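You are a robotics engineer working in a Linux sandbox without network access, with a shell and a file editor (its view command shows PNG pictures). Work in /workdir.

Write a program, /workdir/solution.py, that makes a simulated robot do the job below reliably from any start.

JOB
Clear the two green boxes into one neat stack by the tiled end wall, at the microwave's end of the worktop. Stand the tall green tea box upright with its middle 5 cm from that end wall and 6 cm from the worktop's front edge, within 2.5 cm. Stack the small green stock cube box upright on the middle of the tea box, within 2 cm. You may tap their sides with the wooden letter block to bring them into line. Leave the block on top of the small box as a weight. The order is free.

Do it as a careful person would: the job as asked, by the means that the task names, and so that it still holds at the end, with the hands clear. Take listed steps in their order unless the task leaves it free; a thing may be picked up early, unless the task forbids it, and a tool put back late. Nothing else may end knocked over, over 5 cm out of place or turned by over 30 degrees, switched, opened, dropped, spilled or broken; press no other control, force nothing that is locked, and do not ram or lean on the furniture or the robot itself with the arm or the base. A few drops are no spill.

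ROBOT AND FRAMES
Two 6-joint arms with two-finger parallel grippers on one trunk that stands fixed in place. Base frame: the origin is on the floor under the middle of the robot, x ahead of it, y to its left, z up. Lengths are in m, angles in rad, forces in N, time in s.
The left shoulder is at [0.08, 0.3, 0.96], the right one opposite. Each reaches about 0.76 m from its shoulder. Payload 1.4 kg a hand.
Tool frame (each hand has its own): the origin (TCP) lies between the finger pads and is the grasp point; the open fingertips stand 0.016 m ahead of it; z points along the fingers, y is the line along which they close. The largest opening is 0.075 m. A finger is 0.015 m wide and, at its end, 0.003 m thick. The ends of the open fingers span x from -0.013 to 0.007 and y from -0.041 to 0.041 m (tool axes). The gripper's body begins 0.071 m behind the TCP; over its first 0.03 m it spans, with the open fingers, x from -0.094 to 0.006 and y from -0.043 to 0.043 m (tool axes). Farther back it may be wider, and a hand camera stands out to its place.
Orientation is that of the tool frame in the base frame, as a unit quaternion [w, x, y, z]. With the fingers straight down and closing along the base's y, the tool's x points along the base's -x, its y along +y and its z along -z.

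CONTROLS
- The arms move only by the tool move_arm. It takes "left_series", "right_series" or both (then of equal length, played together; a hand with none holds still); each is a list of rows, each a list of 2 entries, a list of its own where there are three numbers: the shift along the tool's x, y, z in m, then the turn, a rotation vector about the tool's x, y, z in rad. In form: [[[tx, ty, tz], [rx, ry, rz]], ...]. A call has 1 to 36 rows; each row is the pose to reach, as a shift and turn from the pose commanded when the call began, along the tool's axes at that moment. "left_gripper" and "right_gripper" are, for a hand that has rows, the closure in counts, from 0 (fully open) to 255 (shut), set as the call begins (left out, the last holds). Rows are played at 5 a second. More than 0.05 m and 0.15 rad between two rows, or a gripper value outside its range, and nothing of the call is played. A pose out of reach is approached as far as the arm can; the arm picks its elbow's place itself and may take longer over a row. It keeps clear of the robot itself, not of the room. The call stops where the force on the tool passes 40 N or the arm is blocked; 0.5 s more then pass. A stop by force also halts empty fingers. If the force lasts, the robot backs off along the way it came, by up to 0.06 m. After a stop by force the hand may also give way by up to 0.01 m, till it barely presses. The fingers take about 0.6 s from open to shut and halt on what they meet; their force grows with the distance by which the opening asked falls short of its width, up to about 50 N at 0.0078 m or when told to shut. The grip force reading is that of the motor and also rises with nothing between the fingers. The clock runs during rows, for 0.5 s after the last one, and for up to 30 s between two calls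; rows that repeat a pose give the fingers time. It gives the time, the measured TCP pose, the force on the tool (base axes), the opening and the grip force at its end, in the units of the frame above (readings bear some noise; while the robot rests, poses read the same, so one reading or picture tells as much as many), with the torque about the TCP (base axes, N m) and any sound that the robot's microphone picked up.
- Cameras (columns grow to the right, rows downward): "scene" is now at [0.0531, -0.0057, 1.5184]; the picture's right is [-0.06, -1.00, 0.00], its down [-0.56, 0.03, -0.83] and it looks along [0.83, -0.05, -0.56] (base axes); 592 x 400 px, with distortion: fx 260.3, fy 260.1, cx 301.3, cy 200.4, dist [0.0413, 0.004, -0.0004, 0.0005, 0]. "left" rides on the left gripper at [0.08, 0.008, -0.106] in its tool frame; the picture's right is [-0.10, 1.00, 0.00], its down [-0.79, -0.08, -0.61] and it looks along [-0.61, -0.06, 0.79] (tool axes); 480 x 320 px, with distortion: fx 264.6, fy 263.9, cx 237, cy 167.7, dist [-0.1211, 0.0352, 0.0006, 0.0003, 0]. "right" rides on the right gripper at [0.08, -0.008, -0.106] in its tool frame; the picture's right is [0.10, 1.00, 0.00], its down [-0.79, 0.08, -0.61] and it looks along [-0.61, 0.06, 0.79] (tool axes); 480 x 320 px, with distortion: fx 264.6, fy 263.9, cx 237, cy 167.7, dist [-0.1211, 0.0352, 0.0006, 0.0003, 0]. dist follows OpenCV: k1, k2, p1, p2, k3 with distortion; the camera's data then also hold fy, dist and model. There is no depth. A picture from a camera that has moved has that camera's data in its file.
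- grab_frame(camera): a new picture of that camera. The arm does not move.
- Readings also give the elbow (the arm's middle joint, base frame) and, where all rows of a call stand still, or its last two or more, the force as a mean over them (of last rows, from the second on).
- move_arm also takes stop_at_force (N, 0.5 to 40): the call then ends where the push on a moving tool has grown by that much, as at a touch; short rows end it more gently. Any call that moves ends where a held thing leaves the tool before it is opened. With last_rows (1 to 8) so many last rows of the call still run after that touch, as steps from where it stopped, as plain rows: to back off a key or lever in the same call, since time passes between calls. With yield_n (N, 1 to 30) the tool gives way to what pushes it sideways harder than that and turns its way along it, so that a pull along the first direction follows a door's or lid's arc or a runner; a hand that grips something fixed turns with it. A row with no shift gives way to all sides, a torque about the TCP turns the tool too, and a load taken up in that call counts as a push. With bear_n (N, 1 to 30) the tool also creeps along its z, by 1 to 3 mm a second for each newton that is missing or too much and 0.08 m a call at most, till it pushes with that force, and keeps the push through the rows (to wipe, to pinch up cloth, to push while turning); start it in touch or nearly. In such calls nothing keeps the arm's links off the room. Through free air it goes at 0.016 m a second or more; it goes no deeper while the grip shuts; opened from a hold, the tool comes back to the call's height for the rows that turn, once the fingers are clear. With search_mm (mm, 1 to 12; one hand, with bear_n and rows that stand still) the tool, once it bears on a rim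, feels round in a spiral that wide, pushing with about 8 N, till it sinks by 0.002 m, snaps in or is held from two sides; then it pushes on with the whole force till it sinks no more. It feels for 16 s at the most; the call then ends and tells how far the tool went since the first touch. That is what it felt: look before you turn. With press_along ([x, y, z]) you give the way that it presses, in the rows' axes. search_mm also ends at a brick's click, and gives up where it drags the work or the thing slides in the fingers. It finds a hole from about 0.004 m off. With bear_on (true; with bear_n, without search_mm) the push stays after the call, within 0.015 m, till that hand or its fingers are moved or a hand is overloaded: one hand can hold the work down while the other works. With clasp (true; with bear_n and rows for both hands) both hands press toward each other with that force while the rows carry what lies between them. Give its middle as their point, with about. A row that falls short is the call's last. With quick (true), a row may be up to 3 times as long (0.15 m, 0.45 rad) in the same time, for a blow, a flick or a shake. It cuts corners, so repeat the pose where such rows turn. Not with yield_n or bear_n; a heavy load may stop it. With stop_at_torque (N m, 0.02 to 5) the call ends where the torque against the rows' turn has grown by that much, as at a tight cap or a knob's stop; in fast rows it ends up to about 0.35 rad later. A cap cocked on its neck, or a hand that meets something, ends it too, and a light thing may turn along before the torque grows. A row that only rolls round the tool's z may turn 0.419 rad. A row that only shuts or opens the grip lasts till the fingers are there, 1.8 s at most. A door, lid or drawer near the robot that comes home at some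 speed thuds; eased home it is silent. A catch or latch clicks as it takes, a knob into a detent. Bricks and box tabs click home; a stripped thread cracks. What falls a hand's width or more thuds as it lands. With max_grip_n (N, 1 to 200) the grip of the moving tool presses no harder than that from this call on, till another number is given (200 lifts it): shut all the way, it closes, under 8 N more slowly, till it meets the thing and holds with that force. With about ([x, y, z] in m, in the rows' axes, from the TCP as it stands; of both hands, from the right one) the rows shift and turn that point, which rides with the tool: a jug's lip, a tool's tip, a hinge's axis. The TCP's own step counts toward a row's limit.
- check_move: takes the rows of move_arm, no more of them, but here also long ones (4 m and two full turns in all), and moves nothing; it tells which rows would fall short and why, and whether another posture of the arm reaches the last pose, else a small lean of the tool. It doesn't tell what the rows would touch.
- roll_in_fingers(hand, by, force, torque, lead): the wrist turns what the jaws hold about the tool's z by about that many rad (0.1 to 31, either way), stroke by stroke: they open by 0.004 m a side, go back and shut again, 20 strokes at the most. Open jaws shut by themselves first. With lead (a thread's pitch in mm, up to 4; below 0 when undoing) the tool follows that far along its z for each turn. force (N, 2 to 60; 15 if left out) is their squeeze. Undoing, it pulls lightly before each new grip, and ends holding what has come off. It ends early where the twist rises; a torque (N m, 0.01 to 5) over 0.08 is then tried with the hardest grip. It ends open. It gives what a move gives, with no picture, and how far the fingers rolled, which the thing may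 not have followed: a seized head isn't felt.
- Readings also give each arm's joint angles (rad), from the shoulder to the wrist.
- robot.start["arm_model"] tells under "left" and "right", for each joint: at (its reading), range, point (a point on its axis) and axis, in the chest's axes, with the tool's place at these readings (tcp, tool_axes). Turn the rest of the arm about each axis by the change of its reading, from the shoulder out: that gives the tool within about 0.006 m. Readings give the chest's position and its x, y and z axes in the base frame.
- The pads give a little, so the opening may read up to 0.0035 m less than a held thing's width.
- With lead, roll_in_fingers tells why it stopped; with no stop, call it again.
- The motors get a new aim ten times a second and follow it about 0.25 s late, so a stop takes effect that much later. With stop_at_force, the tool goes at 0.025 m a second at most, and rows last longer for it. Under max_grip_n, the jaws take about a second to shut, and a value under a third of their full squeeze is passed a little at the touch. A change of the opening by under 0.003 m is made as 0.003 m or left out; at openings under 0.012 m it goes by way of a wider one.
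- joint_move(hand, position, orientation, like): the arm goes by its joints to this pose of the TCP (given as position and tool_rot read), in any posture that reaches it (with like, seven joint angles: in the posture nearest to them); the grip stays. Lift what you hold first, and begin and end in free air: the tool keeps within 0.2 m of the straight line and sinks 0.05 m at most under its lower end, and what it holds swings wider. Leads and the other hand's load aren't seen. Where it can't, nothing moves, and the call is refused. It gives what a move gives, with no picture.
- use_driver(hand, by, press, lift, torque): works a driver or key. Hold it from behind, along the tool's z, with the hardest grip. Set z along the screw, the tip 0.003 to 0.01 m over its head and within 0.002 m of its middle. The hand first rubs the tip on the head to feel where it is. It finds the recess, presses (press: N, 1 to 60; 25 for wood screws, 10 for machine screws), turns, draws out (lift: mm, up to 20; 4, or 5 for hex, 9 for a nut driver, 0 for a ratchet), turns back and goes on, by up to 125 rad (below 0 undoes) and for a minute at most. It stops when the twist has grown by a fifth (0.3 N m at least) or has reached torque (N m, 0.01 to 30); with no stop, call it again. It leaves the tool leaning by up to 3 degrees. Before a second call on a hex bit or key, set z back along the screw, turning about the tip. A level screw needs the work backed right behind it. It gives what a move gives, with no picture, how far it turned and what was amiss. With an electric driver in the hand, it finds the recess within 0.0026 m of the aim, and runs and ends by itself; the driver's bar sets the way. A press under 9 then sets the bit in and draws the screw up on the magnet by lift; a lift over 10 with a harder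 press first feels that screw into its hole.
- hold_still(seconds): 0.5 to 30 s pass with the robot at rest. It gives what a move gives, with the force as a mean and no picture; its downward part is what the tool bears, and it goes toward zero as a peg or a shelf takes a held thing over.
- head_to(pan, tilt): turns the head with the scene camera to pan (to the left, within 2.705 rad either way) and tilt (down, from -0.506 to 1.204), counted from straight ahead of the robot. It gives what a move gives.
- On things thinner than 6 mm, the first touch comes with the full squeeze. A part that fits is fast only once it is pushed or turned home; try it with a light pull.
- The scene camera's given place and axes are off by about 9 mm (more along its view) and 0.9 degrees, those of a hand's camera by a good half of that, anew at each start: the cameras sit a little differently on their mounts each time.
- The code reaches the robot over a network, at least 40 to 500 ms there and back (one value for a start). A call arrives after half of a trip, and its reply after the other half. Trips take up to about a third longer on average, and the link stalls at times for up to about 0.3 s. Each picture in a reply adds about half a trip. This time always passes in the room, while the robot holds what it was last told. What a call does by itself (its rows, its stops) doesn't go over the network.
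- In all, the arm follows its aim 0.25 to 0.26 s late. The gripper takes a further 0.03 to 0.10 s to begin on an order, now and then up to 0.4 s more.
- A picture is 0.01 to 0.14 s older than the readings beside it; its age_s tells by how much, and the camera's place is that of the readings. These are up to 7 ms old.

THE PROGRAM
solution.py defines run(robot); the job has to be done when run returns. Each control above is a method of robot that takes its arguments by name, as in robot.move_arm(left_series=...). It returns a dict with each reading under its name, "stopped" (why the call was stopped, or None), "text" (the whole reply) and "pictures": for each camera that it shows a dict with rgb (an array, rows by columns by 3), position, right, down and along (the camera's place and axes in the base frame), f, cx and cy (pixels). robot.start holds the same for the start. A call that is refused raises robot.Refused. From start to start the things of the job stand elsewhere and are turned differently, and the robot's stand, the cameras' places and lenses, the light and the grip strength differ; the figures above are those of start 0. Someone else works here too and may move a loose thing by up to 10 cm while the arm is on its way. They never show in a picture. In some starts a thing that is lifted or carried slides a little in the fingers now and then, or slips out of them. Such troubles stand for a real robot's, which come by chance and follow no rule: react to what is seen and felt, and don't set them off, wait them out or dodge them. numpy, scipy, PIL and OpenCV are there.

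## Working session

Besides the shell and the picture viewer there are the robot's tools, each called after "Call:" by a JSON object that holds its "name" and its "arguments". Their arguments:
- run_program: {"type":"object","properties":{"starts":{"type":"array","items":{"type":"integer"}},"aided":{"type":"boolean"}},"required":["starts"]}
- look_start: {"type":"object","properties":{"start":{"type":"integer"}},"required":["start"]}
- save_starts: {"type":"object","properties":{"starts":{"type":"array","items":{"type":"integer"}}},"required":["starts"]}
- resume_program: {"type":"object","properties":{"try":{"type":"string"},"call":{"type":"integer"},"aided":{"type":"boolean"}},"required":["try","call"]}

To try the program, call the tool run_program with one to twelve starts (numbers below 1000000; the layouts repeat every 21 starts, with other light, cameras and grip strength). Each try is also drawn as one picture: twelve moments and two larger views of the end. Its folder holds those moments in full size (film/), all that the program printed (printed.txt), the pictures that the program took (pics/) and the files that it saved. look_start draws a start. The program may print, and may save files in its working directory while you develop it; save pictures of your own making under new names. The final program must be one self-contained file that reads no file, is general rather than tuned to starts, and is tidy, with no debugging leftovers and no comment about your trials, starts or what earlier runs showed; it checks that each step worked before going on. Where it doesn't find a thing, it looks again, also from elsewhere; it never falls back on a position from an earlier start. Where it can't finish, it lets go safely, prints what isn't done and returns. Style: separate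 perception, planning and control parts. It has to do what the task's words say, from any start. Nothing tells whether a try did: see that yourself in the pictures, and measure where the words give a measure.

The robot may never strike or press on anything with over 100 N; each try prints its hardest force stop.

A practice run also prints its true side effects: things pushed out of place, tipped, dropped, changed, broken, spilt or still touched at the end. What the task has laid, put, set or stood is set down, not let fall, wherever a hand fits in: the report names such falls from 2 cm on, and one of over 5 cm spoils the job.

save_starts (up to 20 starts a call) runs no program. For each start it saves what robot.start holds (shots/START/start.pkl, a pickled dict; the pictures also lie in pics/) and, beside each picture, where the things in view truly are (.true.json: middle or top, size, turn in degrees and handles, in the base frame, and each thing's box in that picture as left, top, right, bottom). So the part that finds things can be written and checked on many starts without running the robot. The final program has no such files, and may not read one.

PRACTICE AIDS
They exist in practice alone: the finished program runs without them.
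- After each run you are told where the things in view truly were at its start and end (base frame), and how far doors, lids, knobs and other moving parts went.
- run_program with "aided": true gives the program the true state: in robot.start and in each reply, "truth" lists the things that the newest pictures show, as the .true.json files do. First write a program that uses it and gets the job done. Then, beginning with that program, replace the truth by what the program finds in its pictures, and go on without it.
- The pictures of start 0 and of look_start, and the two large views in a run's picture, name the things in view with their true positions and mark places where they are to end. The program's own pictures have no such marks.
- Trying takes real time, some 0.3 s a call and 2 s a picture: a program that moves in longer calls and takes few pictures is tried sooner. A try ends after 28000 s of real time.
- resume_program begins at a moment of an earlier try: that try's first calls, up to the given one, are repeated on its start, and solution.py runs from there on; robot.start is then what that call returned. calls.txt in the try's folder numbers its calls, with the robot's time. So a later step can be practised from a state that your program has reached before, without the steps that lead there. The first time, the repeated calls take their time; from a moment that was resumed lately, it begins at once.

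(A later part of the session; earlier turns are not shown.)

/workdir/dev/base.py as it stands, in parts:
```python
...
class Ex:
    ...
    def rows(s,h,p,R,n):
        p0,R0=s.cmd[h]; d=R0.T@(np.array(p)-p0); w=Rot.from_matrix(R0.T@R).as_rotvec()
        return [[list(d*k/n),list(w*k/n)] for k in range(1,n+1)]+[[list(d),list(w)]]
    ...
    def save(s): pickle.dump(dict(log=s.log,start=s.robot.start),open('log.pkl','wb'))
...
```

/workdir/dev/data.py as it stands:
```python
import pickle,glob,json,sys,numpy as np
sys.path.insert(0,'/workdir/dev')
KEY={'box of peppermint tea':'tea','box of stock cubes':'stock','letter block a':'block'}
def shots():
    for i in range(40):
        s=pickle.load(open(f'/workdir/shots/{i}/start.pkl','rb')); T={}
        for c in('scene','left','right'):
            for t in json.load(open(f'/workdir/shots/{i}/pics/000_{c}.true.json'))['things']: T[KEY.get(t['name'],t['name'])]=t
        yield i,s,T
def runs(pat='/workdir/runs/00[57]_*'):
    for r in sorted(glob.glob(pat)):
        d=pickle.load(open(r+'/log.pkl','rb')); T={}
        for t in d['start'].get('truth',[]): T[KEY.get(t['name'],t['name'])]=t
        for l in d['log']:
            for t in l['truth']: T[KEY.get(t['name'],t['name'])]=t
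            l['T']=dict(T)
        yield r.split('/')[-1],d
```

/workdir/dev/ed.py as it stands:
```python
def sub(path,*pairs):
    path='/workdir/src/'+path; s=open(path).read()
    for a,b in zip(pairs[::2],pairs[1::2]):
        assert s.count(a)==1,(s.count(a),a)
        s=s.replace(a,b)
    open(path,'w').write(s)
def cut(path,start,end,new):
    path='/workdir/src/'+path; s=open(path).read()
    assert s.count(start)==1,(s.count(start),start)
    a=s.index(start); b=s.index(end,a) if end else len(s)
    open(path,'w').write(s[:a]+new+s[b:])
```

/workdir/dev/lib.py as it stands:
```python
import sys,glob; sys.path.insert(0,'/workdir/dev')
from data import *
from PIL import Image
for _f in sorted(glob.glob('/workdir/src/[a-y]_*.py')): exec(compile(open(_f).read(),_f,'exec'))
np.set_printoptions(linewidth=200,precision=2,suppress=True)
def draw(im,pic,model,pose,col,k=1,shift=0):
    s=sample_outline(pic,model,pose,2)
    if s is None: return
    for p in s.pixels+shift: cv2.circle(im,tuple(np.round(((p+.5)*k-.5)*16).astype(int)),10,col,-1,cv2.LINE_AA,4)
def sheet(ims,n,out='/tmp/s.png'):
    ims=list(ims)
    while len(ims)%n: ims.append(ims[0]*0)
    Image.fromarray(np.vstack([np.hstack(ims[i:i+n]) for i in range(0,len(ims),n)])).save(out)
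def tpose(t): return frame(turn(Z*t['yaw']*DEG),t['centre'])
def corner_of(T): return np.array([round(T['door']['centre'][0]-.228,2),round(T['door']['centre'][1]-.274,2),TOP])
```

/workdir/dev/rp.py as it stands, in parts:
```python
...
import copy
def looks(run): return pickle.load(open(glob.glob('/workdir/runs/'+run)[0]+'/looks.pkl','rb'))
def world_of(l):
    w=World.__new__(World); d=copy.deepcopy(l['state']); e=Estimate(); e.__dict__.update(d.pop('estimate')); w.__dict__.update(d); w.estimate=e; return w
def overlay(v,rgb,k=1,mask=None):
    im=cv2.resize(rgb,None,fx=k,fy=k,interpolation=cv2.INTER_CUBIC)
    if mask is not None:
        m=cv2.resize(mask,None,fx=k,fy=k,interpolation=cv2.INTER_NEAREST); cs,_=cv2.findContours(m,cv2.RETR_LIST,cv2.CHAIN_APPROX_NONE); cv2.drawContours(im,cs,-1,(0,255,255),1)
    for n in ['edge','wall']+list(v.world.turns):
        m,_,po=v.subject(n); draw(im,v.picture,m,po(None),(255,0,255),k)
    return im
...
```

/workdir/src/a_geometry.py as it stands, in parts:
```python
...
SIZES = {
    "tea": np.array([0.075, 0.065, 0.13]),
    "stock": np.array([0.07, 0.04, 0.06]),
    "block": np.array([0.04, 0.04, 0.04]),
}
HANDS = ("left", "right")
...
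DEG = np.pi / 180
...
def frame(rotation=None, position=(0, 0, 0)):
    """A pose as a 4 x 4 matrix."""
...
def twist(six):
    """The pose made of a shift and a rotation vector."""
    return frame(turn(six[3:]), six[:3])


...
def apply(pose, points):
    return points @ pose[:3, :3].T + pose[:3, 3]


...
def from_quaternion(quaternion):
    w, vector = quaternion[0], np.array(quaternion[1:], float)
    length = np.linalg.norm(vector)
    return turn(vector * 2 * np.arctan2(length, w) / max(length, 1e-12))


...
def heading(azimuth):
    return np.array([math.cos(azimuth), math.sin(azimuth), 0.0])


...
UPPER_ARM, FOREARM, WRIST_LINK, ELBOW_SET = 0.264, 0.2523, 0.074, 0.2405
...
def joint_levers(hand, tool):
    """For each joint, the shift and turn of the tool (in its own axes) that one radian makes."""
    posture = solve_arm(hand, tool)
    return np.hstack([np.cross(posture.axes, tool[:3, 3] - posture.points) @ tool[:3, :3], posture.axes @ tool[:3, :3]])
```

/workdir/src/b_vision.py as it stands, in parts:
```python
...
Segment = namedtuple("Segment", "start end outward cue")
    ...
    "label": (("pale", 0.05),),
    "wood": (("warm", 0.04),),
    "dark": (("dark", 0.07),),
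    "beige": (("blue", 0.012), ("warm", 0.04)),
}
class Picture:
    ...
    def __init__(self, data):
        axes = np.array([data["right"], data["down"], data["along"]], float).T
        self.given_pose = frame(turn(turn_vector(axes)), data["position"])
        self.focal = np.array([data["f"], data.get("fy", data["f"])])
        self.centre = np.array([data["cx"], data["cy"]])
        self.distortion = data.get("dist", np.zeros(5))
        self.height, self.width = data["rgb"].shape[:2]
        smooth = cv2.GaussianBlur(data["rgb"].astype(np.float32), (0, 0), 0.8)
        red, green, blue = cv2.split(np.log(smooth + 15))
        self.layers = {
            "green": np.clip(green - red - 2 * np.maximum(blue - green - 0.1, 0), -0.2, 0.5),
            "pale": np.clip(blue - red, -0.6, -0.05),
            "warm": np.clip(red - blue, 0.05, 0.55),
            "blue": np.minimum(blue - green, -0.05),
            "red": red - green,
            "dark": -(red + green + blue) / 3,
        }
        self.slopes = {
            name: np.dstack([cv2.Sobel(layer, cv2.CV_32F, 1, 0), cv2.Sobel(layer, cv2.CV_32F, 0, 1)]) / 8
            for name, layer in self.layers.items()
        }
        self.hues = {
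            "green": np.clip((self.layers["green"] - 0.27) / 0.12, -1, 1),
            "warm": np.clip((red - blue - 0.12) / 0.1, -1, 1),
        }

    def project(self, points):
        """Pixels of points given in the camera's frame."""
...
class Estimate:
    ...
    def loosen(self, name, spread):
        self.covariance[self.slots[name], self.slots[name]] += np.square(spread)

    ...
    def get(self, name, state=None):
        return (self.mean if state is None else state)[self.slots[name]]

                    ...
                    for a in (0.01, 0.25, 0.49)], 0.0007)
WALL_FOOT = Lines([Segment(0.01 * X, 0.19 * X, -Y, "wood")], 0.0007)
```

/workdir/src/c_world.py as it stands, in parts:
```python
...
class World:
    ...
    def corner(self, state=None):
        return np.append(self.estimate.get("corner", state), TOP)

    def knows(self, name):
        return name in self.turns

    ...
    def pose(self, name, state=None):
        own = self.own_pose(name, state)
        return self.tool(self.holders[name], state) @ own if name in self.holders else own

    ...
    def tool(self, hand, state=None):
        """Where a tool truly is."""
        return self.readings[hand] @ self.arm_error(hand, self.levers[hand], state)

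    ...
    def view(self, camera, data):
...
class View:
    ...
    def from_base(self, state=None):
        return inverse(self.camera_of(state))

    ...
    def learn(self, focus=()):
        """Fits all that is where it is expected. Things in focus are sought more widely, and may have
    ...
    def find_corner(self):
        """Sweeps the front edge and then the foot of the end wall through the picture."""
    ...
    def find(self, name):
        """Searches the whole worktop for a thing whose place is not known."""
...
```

```bash
cd /workdir/dev; cat > t_fric.py <<'EOF'
from lib import *
def angles(hand,tool):
    base = np.array([0.06, 0.3 if hand == "left" else -0.3, 0.96]); along = tool[:3, 2]
    wrist = tool[:3, 3] - 0.1664 * along - 0.044 * tool[:3, 0]
    azimuth = math.atan2(wrist[1] - base[1], wrist[0] - base[0])
    out, side = heading(azimuth), heading(azimuth + np.pi / 2)
    yaw, rise = math.asin(max(-1.0, min(1.0, along @ side))), math.atan2(along[2], along @ out)
    link_normal = math.sin(rise) * out - math.cos(rise) * Z
    shoulder = base + 0.02 * out
    bend_point = wrist - WRIST_LINK * (math.cos(rise) * out + math.sin(rise) * Z)
    run, climb = (bend_point - shoulder) @ out, bend_point[2] - shoulder[2]
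    span = math.hypot(run, climb)
    bend = math.acos(max(-1.0, min(1.0, (span ** 2 - UPPER_ARM ** 2 - FOREARM ** 2) / (2 * UPPER_ARM * FOREARM))))
    lift = math.atan2(climb, run) + math.atan2(FOREARM * math.sin(bend), UPPER_ARM + FOREARM * math.cos(bend))
    roll = math.atan2(-tool[:3, 1] @ link_normal, tool[:3, 0] @ link_normal)
    return np.array([azimuth,np.pi / 2 - lift, bend + ELBOW_SET, lift - bend - rise - ELBOW_SET, yaw, roll])
def tool_of(r,h): return frame(from_quaternion(r[h+'_tool_rot']),r[h+'_position'])
def moves(run):
    C=pickle.load(open(run+'/calls.pkl','rb')); aim={h:tool_of(C[0][2],h) for h in HANDS}; now=dict(aim); out=[]
    for n,k,r in C[1:]:
        h='left' if 'left_series' in k else 'right'; rows=[aim[h]@twist(np.r_[a,b]) for a,b in k[h+'_series']]; t=tool_of(r,h)
        out.append(dict(n=n,h=h,qa=np.array([angles(h,x) for x in [aim[h]]+rows]),q0=angles(h,now[h]),q1=angles(h,t),j=r[h+'_joint angles'],t=t,aim=rows[-1],stop=r['stopped'],op=r[h+'_opening']))
        aim[h]=t if r['stopped'] else rows[-1]; now[h]=t
    return out
if __name__=='__main__':
    M=moves('/workdir/runs/010_start0')
    for m in [m for m in M if m['h']=='right'][:60]:
        print(m['n'],len(m['qa']),'dq',np.round((m['q1']-m['q0'])/DEG,1),'lead',np.round((m['qa'][-1]-m['q1'])/DEG,2))
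    print(m['q1'],m['j'])
EOF
python t_fric.py | cut -c1-150; awk '/PUSH/{f=1} f' ../runs/010_start0/trace.txt | grep "PUSH\|TRANSFER" | head -3
```

```text
2 10 dq [-15.3 -60.8  47.6 -28.1  18.3 -20. ] lead [-0.49 -0.26  0.27 -0.09  0.79 -0.38]
5 6 dq [ 0.  -0.   0.1 -0.1 -0.   0.1] lead [-0.49 -0.23  0.2  -0.04  0.83 -0.49]
6 7 dq [ 12.3  25.5 -18.9 -14.9 -16.5  18.6] lead [-0.23  0.7  -0.89 -0.41  0.18 -0.04]
8 7 dq [  1.   18.1 -11.7  -5.7  -0.8   0.7] lead [ 0.31  0.5  -0.52 -0.72 -0.29  0.45]
9 3 dq [ 0.5  0.   0.1 -1.  -0.4  0.6] lead [ 0.26  0.23  0.11 -0.36 -0.34  0.3 ]
10 3 dq [ 0.1 -0.2  0.5 -0.1 -0.3  0. ] lead [ 0.15  0.13  0.21  0.13 -0.08  0.11]
11 3 dq [-0.   0.1 -0.1  0.6  0.1  0. ] lead [ 0.07 -0.1   0.46  0.02  0.07 -0.1 ]
13 3 dq [ 0.3 -0.1 -0.5  1.5 -0.5 -0.1] lead [ 0.2   0.23 -0.69  0.44 -0.03 -0.23]
14 3 dq [ 0.1  0.2 -1.5  0.5  0.  -0.1] lead [ 0.18  0.37 -0.33  0.28 -0.11 -0.24]
15 3 dq [ 0.   0.1 -0.1  0.2 -0.1 -0. ] lead [ 0.11  0.38  0.21 -0.1  -0.04 -0.22]
16 3 dq [ 0.   0.   0.2 -0.3 -0.   0. ] lead [ 0.03  0.33  0.54 -0.22  0.05 -0.21]
17 3 dq [-0.1 -0.   0.7 -0.5  0.1  0. ] lead [-0.01  0.3   0.15  0.1   0.   -0.21]
19 6 dq [ 0.1  5.4 -4.8  0.1 -0.2  0.1] lead [-0.04  0.46 -0.59  0.15  0.18 -0.33]
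21 7 dq [-0.1  7.2 -9.2  1.4  0.3 -0.3] lead [ 0.02  0.11  0.26 -0.11  0.1  -0.31]
22 3 dq [ 0.   0.   0.3  0.  -0.   0. ] lead [ 0.02 -0.37  1.09 -0.66  0.09 -0.29]
24 6 dq [ 0.  -0.1  0.9 -0.6  0.2 -0.2] lead [ 0.02 -0.26  0.24 -0.07 -0.11 -0.13]
25 3 dq [-0.3 -1.7  0.2  2.8 -0.  -0. ] lead [-0.2  -1.44  0.23 -0.21 -0.07 -0.11]
26 3 dq [-0.  -1.2 -0.1  0.2 -0.2  0. ] lead [-0.41 -1.38  0.41 -0.67  0.22 -0.1 ]
28 8 dq [  0.6  22.8 -35.8  12.    0.8  -0.1] lead [ 0.29  0.3  -0.53 -0.65 -0.04  0.12]
29 3 dq [ 0.6  1.8 -1.5  0.3 -0.2  0.4] lead [ 0.26  0.17 -0.38 -0.64  0.01 -0.02]
31 5 dq [ 0.   0.1  3.1 -3.7  0.  -0.1] lead [ 0.17  0.27  0.67 -1.19  0.13  0.15]
32 3 dq [ 0.  -0.   0.5 -1.1 -0.   0. ] lead [ 0.03  0.39  1.18 -0.62  0.29  0.29]
33 6 dq [-0.1 -0.2  0.3 -0.3  0.1 -0.1] lead [ 0.17  0.55  0.85 -0.3   0.18  0.37]
34 9 dq [  0.  -12.4  19.9  -5.6   0.1   0. ] lead [-0.03 -0.95  0.34 -0.18  0.25  0.22]
35 6 dq [ -0.1 -14.7  10.5   2.4  -0.3   0.3] lead [ 0.09 -1.01  0.86  0.15 -0.32  0.29]
37 10 dq [-14.1 -51.1  46.5  12.7  17.1 -19.5] lead [-0.64  0.01  0.09  0.45  0.7  -0.68]
39 6 dq [-0.1  0.  -0.   0.   0.1 -0.3] lead [-0.59 -0.03  0.11  0.41  0.59 -0.41]
40 10 dq [ 19.3  51.1 -43.6  -9.    8.3  -4.9] lead [ 0.42  0.5  -0.48  0.2   0.32 -0.07]
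42 6 dq [  5.2  12.3 -11.2  -1.8  -2.7   3.6] lead [ 0.31  0.46 -0.31 -0.73 -0.66  0.26]
43 3 dq [ 0.1 -0.1  0.1 -1.3 -1.2  0.3] lead [ 0.19  0.25  0.21 -0.58 -0.47  0.25]
44 3 dq [-0.1  0.1  0.7 -0.5  0.1  0.1] lead [ 0.14 -0.05  0.07  0.08 -0.35  0.16]
45 3 dq [-0.1 -0.1  0.1  0.6  0.1 -0.1] lead [ 0.2  -0.32 -0.12  0.18 -0.34  0.18]
46 3 dq [ 0.2 -0.  -0.2  0.4 -0.4  0. ] lead [ 0.06 -0.57 -0.15 -0.1   0.05  0.17]
48 3 dq [-0.1 -0.1 -0.1 -0.4  0.1  0.1] lead [-0.   -0.28 -0.99  0.48  0.4   0.23]
49 3 dq [-0.   0.  -0.9  0.3  0.1  0.1] lead [-0.02 -0.06 -0.85  0.78  0.64  0.23]
50 3 dq [-0.1  0.1 -0.6  0.9  0.8 -0.1] lead [ 0.02  0.02 -0.01  0.13  0.11  0.31]
51 3 dq [ 0.1 -0.   0.1 -0.1 -0.5  0.2] lead [-0.05  0.12  0.77 -0.4   0.08  0.19]
52 3 dq [-0.1  0.   1.5 -0.8  0.1 -0. ] lead [ 0.01  0.19  0.06 -0.11 -0.01  0.08]
54 3 dq [ 0.   0.  -0.5  0.2 -0.1 -0. ] lead [-0.09  0.38 -0.34 -0.02  0.02  0.06]
56 5 dq [ 0.9  4.6 -6.   0.6 -0.6  0.8] lead [ 0.31  0.28  0.19 -0.1  -0.44  0.34]
58 6 dq [ 2.1  5.3 -6.2  0.3 -1.7  1.7] lead [ 0.25  0.54 -0.54  0.87 -0.5   0.18]
60 6 dq [ 0.2  0.3 -0.6  0.7 -0.4  0.1] lead [ 0.06  0.27  0.06  0.2  -0.07  0.04]
61 3 dq [-0.3  0.1 -2.5  4.1  0.8 -0.6] lead [-0.04 -0.47 -0.16 -0.14  0.06 -0.25]
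62 3 dq [-0.1 -0.2 -0.4  0.1 -0.  -0.4] lead [-0.09 -1.03 -0.01 -0.64  0.21 -0.14]
64 3 dq [-0.  -0.4  0.  -0.3 -0.  -0. ] lead [-0.38 -1.35  0.31 -0.85  0.61 -0.11]
65 14 dq [ -0.1  11.9 -22.4   5.1 -29.6  27.2] lead [-0.07  0.99 -1.4   0.48 -0.35  0.59]
66 3 dq [ 0.1  2.4 -1.8  1.5 -0.7  0.8] lead [ 0.19  0.88 -1.3   0.4  -0.47  0.25]
68 4 dq [ 0.2 -0.9  5.8 -6.7 -0.8 -0.1] lead [ 0.23 -0.1   0.65  0.01 -0.25  0.01]
69 3 dq [ 0.1 -0.5  1.1 -1.  -0.2 -0.2] lead [ 0.19 -0.45  1.25  0.67  0.14 -0.07]
70 6 dq [-0.1  0.1  0.3  1.   0.2 -0. ] lead [ 0.24 -0.53  0.94 -0.32 -0.09 -0.02]
71 8 dq [  1.1 -12.2  19.1  -5.6  -0.6   0.5] lead [ 0.3  -1.21  0.82 -0.74 -0.41  0.24]
72 6 dq [  1.9 -14.9  14.8  -0.9  -1.4   1.6] lead [ 0.33 -0.8   0.01  0.38 -0.56  0.41]
74 11 dq [-30.4 -57.7  52.2  12.6  29.7 -29.8] lead [-0.57 -0.56  0.33  0.77  0.84 -0.56]
99 6 dq [-0.2 -0.3  0.4  0.1  0.2 -0.3] lead [-0.32 -0.29 -0.03  0.67  0.67 -0.23]
100 15 dq [  37.3   86.1 -113.    13.9  -11.3   15.8] lead [ 0.18  1.91 -2.83  1.48  0.41 -0.41]
102 11 dq [ -0.2  -7.3  43.3 -65.8   3.1   3.2] lead [-0.1   0.59  0.93 -0.77  0.29  0.09]
103 3 dq [-0.  -0.   1.7 -1.2 -0.2 -0. ] lead [-0.19  0.56  0.59 -0.67  0.15  0.37]
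104 3 dq [-0.1  0.   0.  -0.   0.1 -0. ] lead [-0.21  0.49  0.3  -0.58 -0.06  0.65]
105 3 dq [-0.   0.   0.  -0.6  0.   0.4] lead [-0.19  0.39 -0.04  0.11 -0.31  0.5 ]
107 3 dq [-0.3  0.1 -1.   1.  -0.2 -0.2] lead [-0.23  0.94 -0.97  0.69 -0.3  -0.14]
[ 0.38  0.8   1.23 -0.35  0.16 -0.01] [0.38, 0.798, 0.0, 1.229, -0.349, 1.408, -0.009]
 75  98.4 PUSH tea left to [673 35] yaw 37 | te[638 79 975] y-100 t0 st[673 -303 940] y-179 t0 bl[678 -183 930] y-90 t0
 88 125.9 PUSH tea left to [712 7] yaw 19 | te[701 51 975] y-126 t0 st[673 -303 940] y-179 t0 bl[678 -183 930] y-90 t0
 98 148.3 TRANSFER tea right az30 p85 to [581 -497 975] m-5 | te[739 12 975] y-151 t0 st[673 -303 940] y-179 t0 bl[678 -183 930] y-90 t0
```

```bash
cd /workdir/dev; cat > t_fric2.py <<'EOF'
from t_fric import *
import sys
R=[]
for run in sorted(glob.glob('/workdir/runs/'+sys.argv[1])):
    M=moves(run); prev={}
    for m in M:
        lead=m['qa'][-1]-m['q1']; p=prev.get(m['h'],np.zeros(6)); prev[m['h']]=lead
        path=m['qa']-m['qa'][0]
        if m['stop'] or np.abs(path).max()<1e-6 or m['t'][0,3]<.4: continue
        s=np.zeros(6); pos=np.zeros(6)
        for q in np.diff(path,axis=0): s=np.clip(s+q/(.5*DEG),-1,1)
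        R.append(dict(run=run[-8:],h=m['h'],lead=lead,p=p,s=s,dq=m['q1']-m['q0'],cmd=path[-1],lev=joint_levers(m['h'],m['t'])[:,:3]@m['t'][:3,:3].T,n=len(path),t=m['t'],size=np.abs(path).max()))
L=np.array([r['lead'] for r in R]); P=np.array([r['p'] for r in R]); S=np.array([r['s'] for r in R]); LV=np.array([r['lev'] for r in R]); big=np.array([r['size']>4*DEG for r in R]); DQ=np.array([r['dq'] for r in R])
def rep(tag,pred,k):
    e=np.einsum('nj,njk->nk',L-pred,LV)[k]*1e3; print(tag,'rms',np.sqrt((e**2).mean(0)),'p95',np.percentile(abs(e),95,axis=0),'max',abs(e).max(0),'joint',(L-pred)[k].std(0)/DEG)
print(len(R),big.sum())
rep('keep',P,big); rep('zero',0*L,big); rep('mean',L.mean(0)+0*L,big)
pred=0*L
for j in range(6):
    A=np.c_[np.ones(len(L)),S[:,j],P[:,j]*(1-abs(S[:,j]))]; c=np.linalg.lstsq(A[big],L[big,j],rcond=None)[0]; pred[:,j]=A@c; print(j,c[:2]/DEG,c[2])
rep('dir',pred,big)
for run in sorted({r['run'] for r in R}):
    k=np.array([r['run']==run and r['h']=='right' for r in R])&big
    print(run,[tuple(np.round([L[k&(S[:,j]*d>.9),j].mean()/DEG for d in(-1,1)],2).tolist()) for j in range(6)])
import PIL.ImageDraw as D
im=Image.new('RGB',(1200,700),'white'); d=D.Draw(im)
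for j in range(6):
    ox,oy=200+400*(j%3),175+350*(j//3); d.line([ox-190,oy,ox+190,oy],'gray'); d.line([ox,oy-170,ox,oy+170],'gray')
    for r in R:
        x=np.arcsinh(r['dq'][j]/DEG*2)*36; y=-r['lead'][j]/DEG*70; d.ellipse([ox+x-2,oy+y-2,ox+x+2,oy+y+2],fill='blue' if r['size']>4*DEG else 'red')
im.save('/tmp/s.png')
EOF
python t_fric2.py '010*'
```

```text
442 210
keep rms [2.74 4.09 6.62] p95 [ 5.21  8.31 14.66] max [ 8.38 12.07 22.93] joint [0.3  0.85 0.86 0.68 0.48 0.43]
zero rms [2.55 3.   4.88] p95 [4.63 5.52 9.68] max [ 5.45  8.09 18.93] joint [0.24 0.69 0.66 0.6  0.37 0.34]
mean rms [2.48 2.94 4.99] p95 [4.94 5.46 9.88] max [ 5.85  7.6  17.04] joint [0.24 0.69 0.66 0.6  0.37 0.34]
0 [-0.    0.22] 0.904788661564502
1 [-0.12  0.67] 0.3295052970437068
2 [-0.11  0.55] -0.41405345607989497
3 [-0.04  0.46] 0.5522814714439104
4 [0.02 0.33] 0.6796252518283586
5 [0.01 0.32] 1.0434355866389184
dir rms [1.32 1.54 3.35] p95 [2.63 3.24 7.28] max [ 4.59  4.73 14.34] joint [0.12 0.32 0.4  0.42 0.21 0.16]
0_start0 [(-0.24, 0.24), (-0.83, 0.5), (-0.67, 0.43), (-0.53, 0.45), (-0.43, 0.31), (-0.26, 0.34)]
0_start2 [(-0.19, 0.26), (-0.82, 0.49), (-0.68, 0.46), (-0.62, 0.41), (-0.27, 0.33), (-0.35, 0.35)]
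0_start4 [(-0.26, 0.16), (-0.73, 0.51), (-0.55, 0.46), (-0.64, 0.25), (-0.33, 0.44), (-0.32, 0.37)]
0_start5 [(-0.21, 0.14), (-0.68, 0.76), (-0.79, 0.35), (-0.13, 0.51), (-0.21, 0.24), (-0.18, 0.28)]
```

View /tmp/s.png

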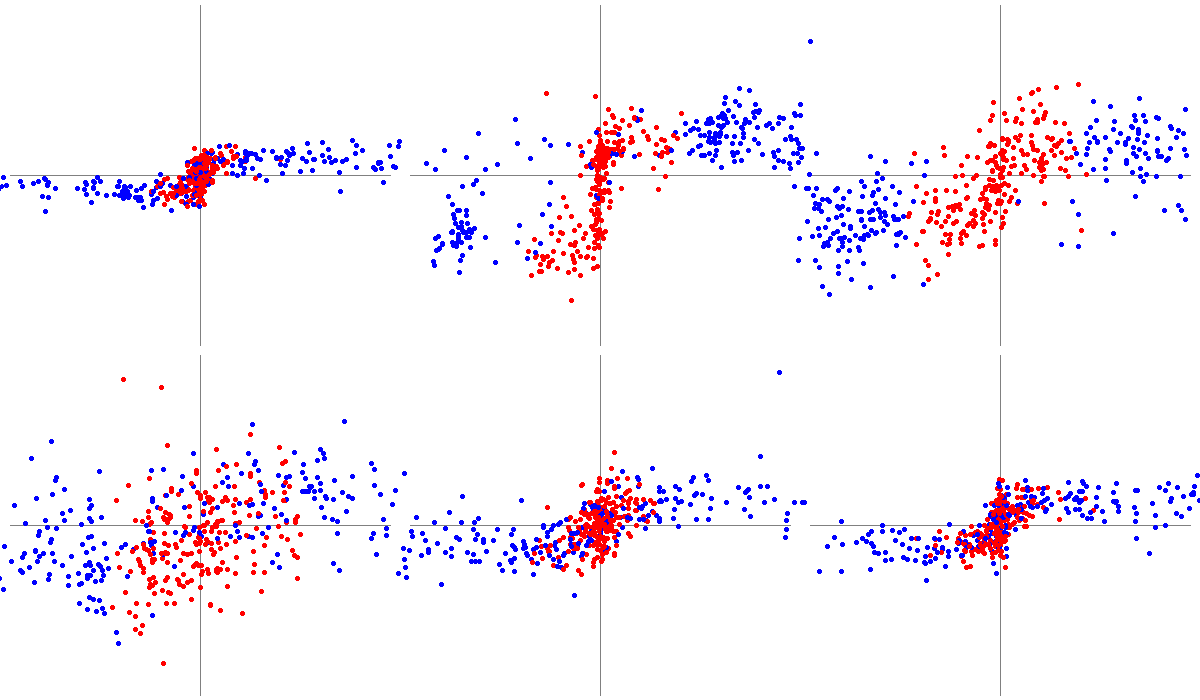

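```bash
cd /workdir/dev; grep "look#" ../runs/010_start5/trace.txt | head -16 | cut -c1-150; python - <<'EOF'
from rp import *
L=looks('010_start5'); ims=[]
for i in (3,4,7):
    l=L[i]; w=world_of(l); v=w.view(l['cam'],l['data']); print(i,l['cam'],v.learn([]))
    ims.append(cv2.resize(overlay(v,l['data']['rgb'],2),(720,480),interpolation=cv2.INTER_AREA))
l=L[2]; w=world_of(l); v=w.view(l['cam'],l['data']); v.find_corner(); im=overlay(v,l['data']['rgb'],6); c=v.picture.project(apply(v.from_base(),w.corner()[None]+[.1,0,0]))[0].astype(int)*6
ims.append(im[c[1]-240:c[1]+240,c[0]-360:c[0]+360])
sheet(ims,2)
EOF
```

```text
  4   7.1   look#2 scene [] -> edge,wall | cor[9 -3]
  4   7.1   look#2 scene ['tea'] -> edge,tea,wall | cor[11 -6] te[9 -2 -0] 0
  4   7.1   look#2 scene ['stock'] -> edge,stock,tea,wall | cor[11 -11] te[10 -3 0] 0 st[11 -3 -0] -2
  4   7.1   look#2 scene ['block'] -> block,edge,stock,tea,wall | cor[10 -14] te[10 -3 0] 0 st[11 -5 -0] -2 bl[12 -4 -0] 2
  7  13.7   look#3 right ['stock'] -> block,edge,stock,tea | cor[4 -15] te[4 -2 -0] 0 st[5 -5 -0] -1 bl[4 -3 0] 0
  9  16.4   look#4 right ['stock'] -> block,edge,wall | cor[4 -14] te[4 -2 -0] 0 st[-19 67 -0] -1 bl[4 -2 0] -0
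 10  16.4   look#5 right ['stock'] -> block,edge,wall | cor[4 -13] te[4 -2 -0] 0 st[-19 68 0] -1 bl[4 -2 0] -1
 13  23.4   look#6 scene ['tea', 'stock', 'block'] -> block,edge,tea,wall | cor[3 -13] te[4 -2 -0] 0 st[-19 68 -0] -1 bl[4 -2 0] -0
 13  23.4   look#6 scene ['stock'] -> block,edge,stock,tea,wall | cor[3 -14] te[4 -2 -0] 0 st[4 -5 -0] -2 bl[4 -3 1] 0
 16  29.1   look#7 right ['stock'] -> block,edge,stock | cor[2 -13] te[3 -2 -0] 0 st[3 -4 0] -1 bl[3 -2 1] -0
 19  33.2   look#8 right ['stock'] -> edge,stock,wall | cor[1 -14] te[2 -3 -0] 0 st[3 -5 0] -1 bl[2 -3 1] -0
 23  38.0   look#9 right ['stock'] -> edge,stock,wall | cor[1 -14] te[2 -3 -0] 0 st[2 -5 0] -1 bl[2 -3 1] -0
 25  40.8   look#10 right ['stock'] -> edge,stock,wall | cor[1 -14] te[2 -3 -0] 0 st[2 -5 0] -0 bl[2 -3 1] -0
 27  43.5   look#11 right ['stock'] -> stock,wall | cor[1 -14] te[1 -3 -0] 0 st[2 -5 0] -0 bl[1 -3 1] -0
 31  51.3   look#12 right ['stock'] -> stock,wall | cor[1 -13] te[1 -3 -0] 0 st*[2 -5 0] -1 bl[1 -3 1] -0
 33  54.5   look#13 right ['stock'] -> stock | cor[1 -13] te[1 -3 -0] 0 st*[2 -2 0] -1 bl[1 -3 1] -0
3 right {'tea', 'edge', 'block', 'stock'}
4 right {'edge', 'block', 'wall'}
7 right {'edge', 'block', 'stock'}
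```

View /tmp/s.png

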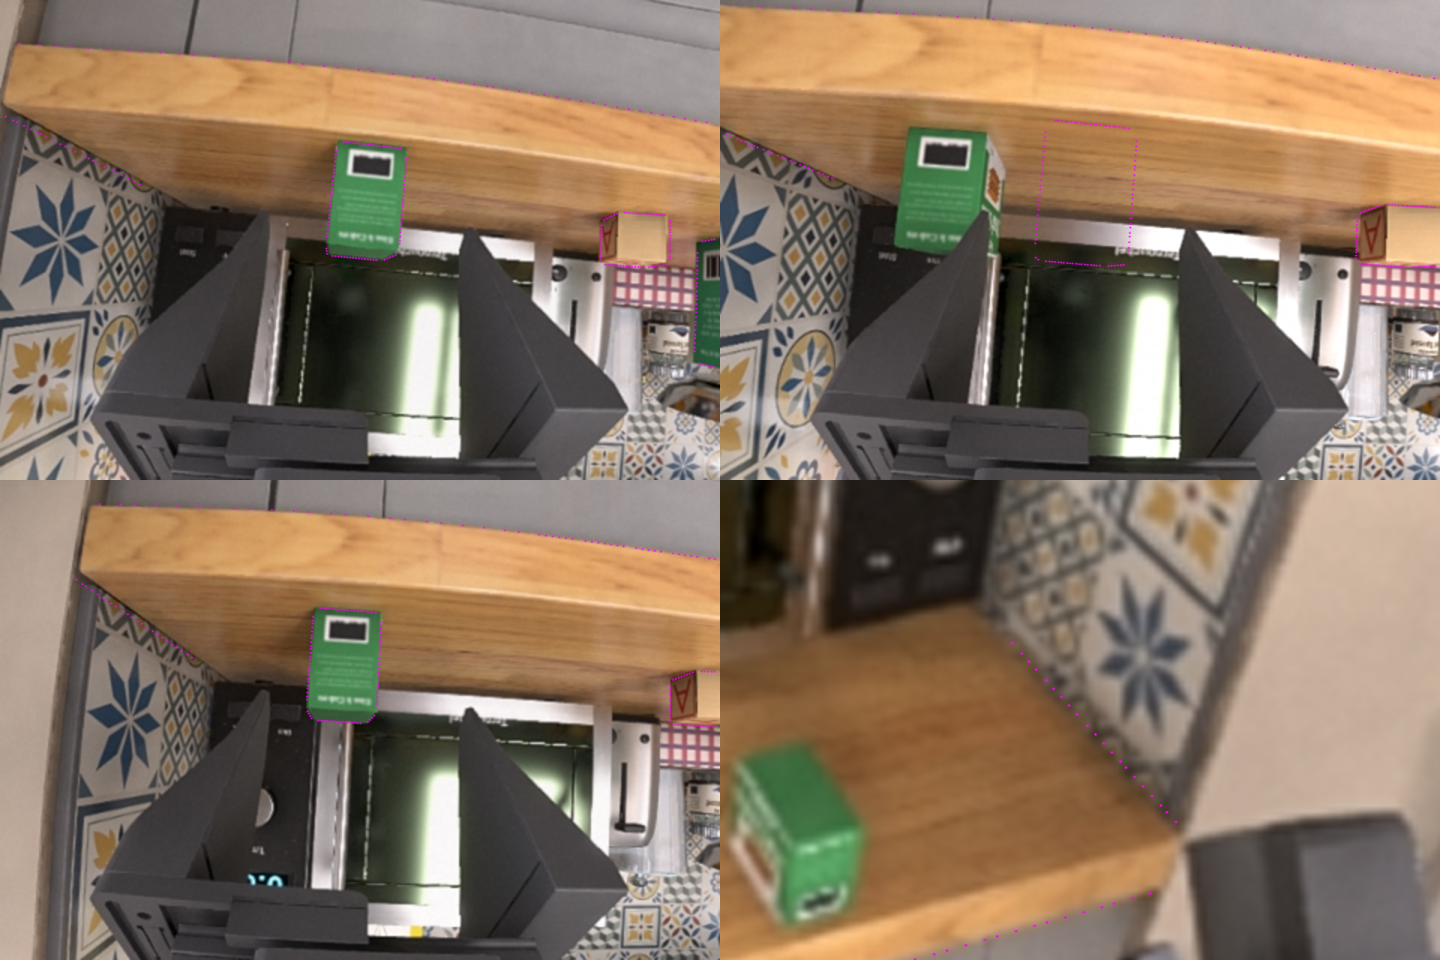

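```bash
cd /workdir/dev; python - <<'EOF'
from ed import *
sub('b_vision.py','''    "wood": (("warm", 0.04),),
''','''    "wood": (("warm", 0.04),),
    "tiles": (("broad", 0.06),),
''','''            "blue": np.minimum''','''            "broad": cv2.morphologyEx(np.maximum(red - blue, 0.15), cv2.MORPH_OPEN, np.ones((7, 7), np.uint8)),
            "blue": np.minimum''','Segment(0.01 * X, 0.19 * X, -Y, "wood")','Segment(0.01 * X, 0.19 * X, -Y, "tiles")')
EOF
cat > t_wall.py <<'EOF'
from rp import *
import sys
for run in sorted(glob.glob('/workdir/runs/'+sys.argv[1])):
    L=pickle.load(open(run+'/looks.pkl','rb')); out=[]
    for i,l in enumerate(L[2:22]):
        if 'door' not in l['T']: continue
        w=world_of(l); v=w.view(l['cam'],l['data'])
        if i==0:
            v.find_corner()
            for n in SIZES: v.find(n)
        else:
            w.estimate.loosen('corner',[0,.01])
            if 'wall' not in v.learn([]): continue
        ref=[n for n in ('stock','block') if w.knows(n) and n not in w.holders][0]
        out.append('%s%.0f'%(l['cam'][0],((w.corner()-corner_of(l['T']))[1]-(w.pose(ref)[1,3]-l['T'][ref]['centre'][1]))*1e3))
    print(run[-10:],' '.join(out))
EOF
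python t_wall.py '0[01][09]_*'
```

```text
009_start1 s-4 r-1 r-4 r-4 r-5 r-5 r-6 s-4 r-4 r-6 r-6 s-4
009_start3 s-5 r0 r-4 r-3 s-5 s-5
010_start0 s-10 r-0 s-8 s-8
010_start2 s-4 r-2 r-4 r-5 s-4 s-4
010_start4 s-7 r-4 r-3 r-4 r-4 r-5
010_start5 s-7 r-0 r-72 r-78 s-79 r-4 r-5 r-6 r-8 r-9 r-10 s-7
```

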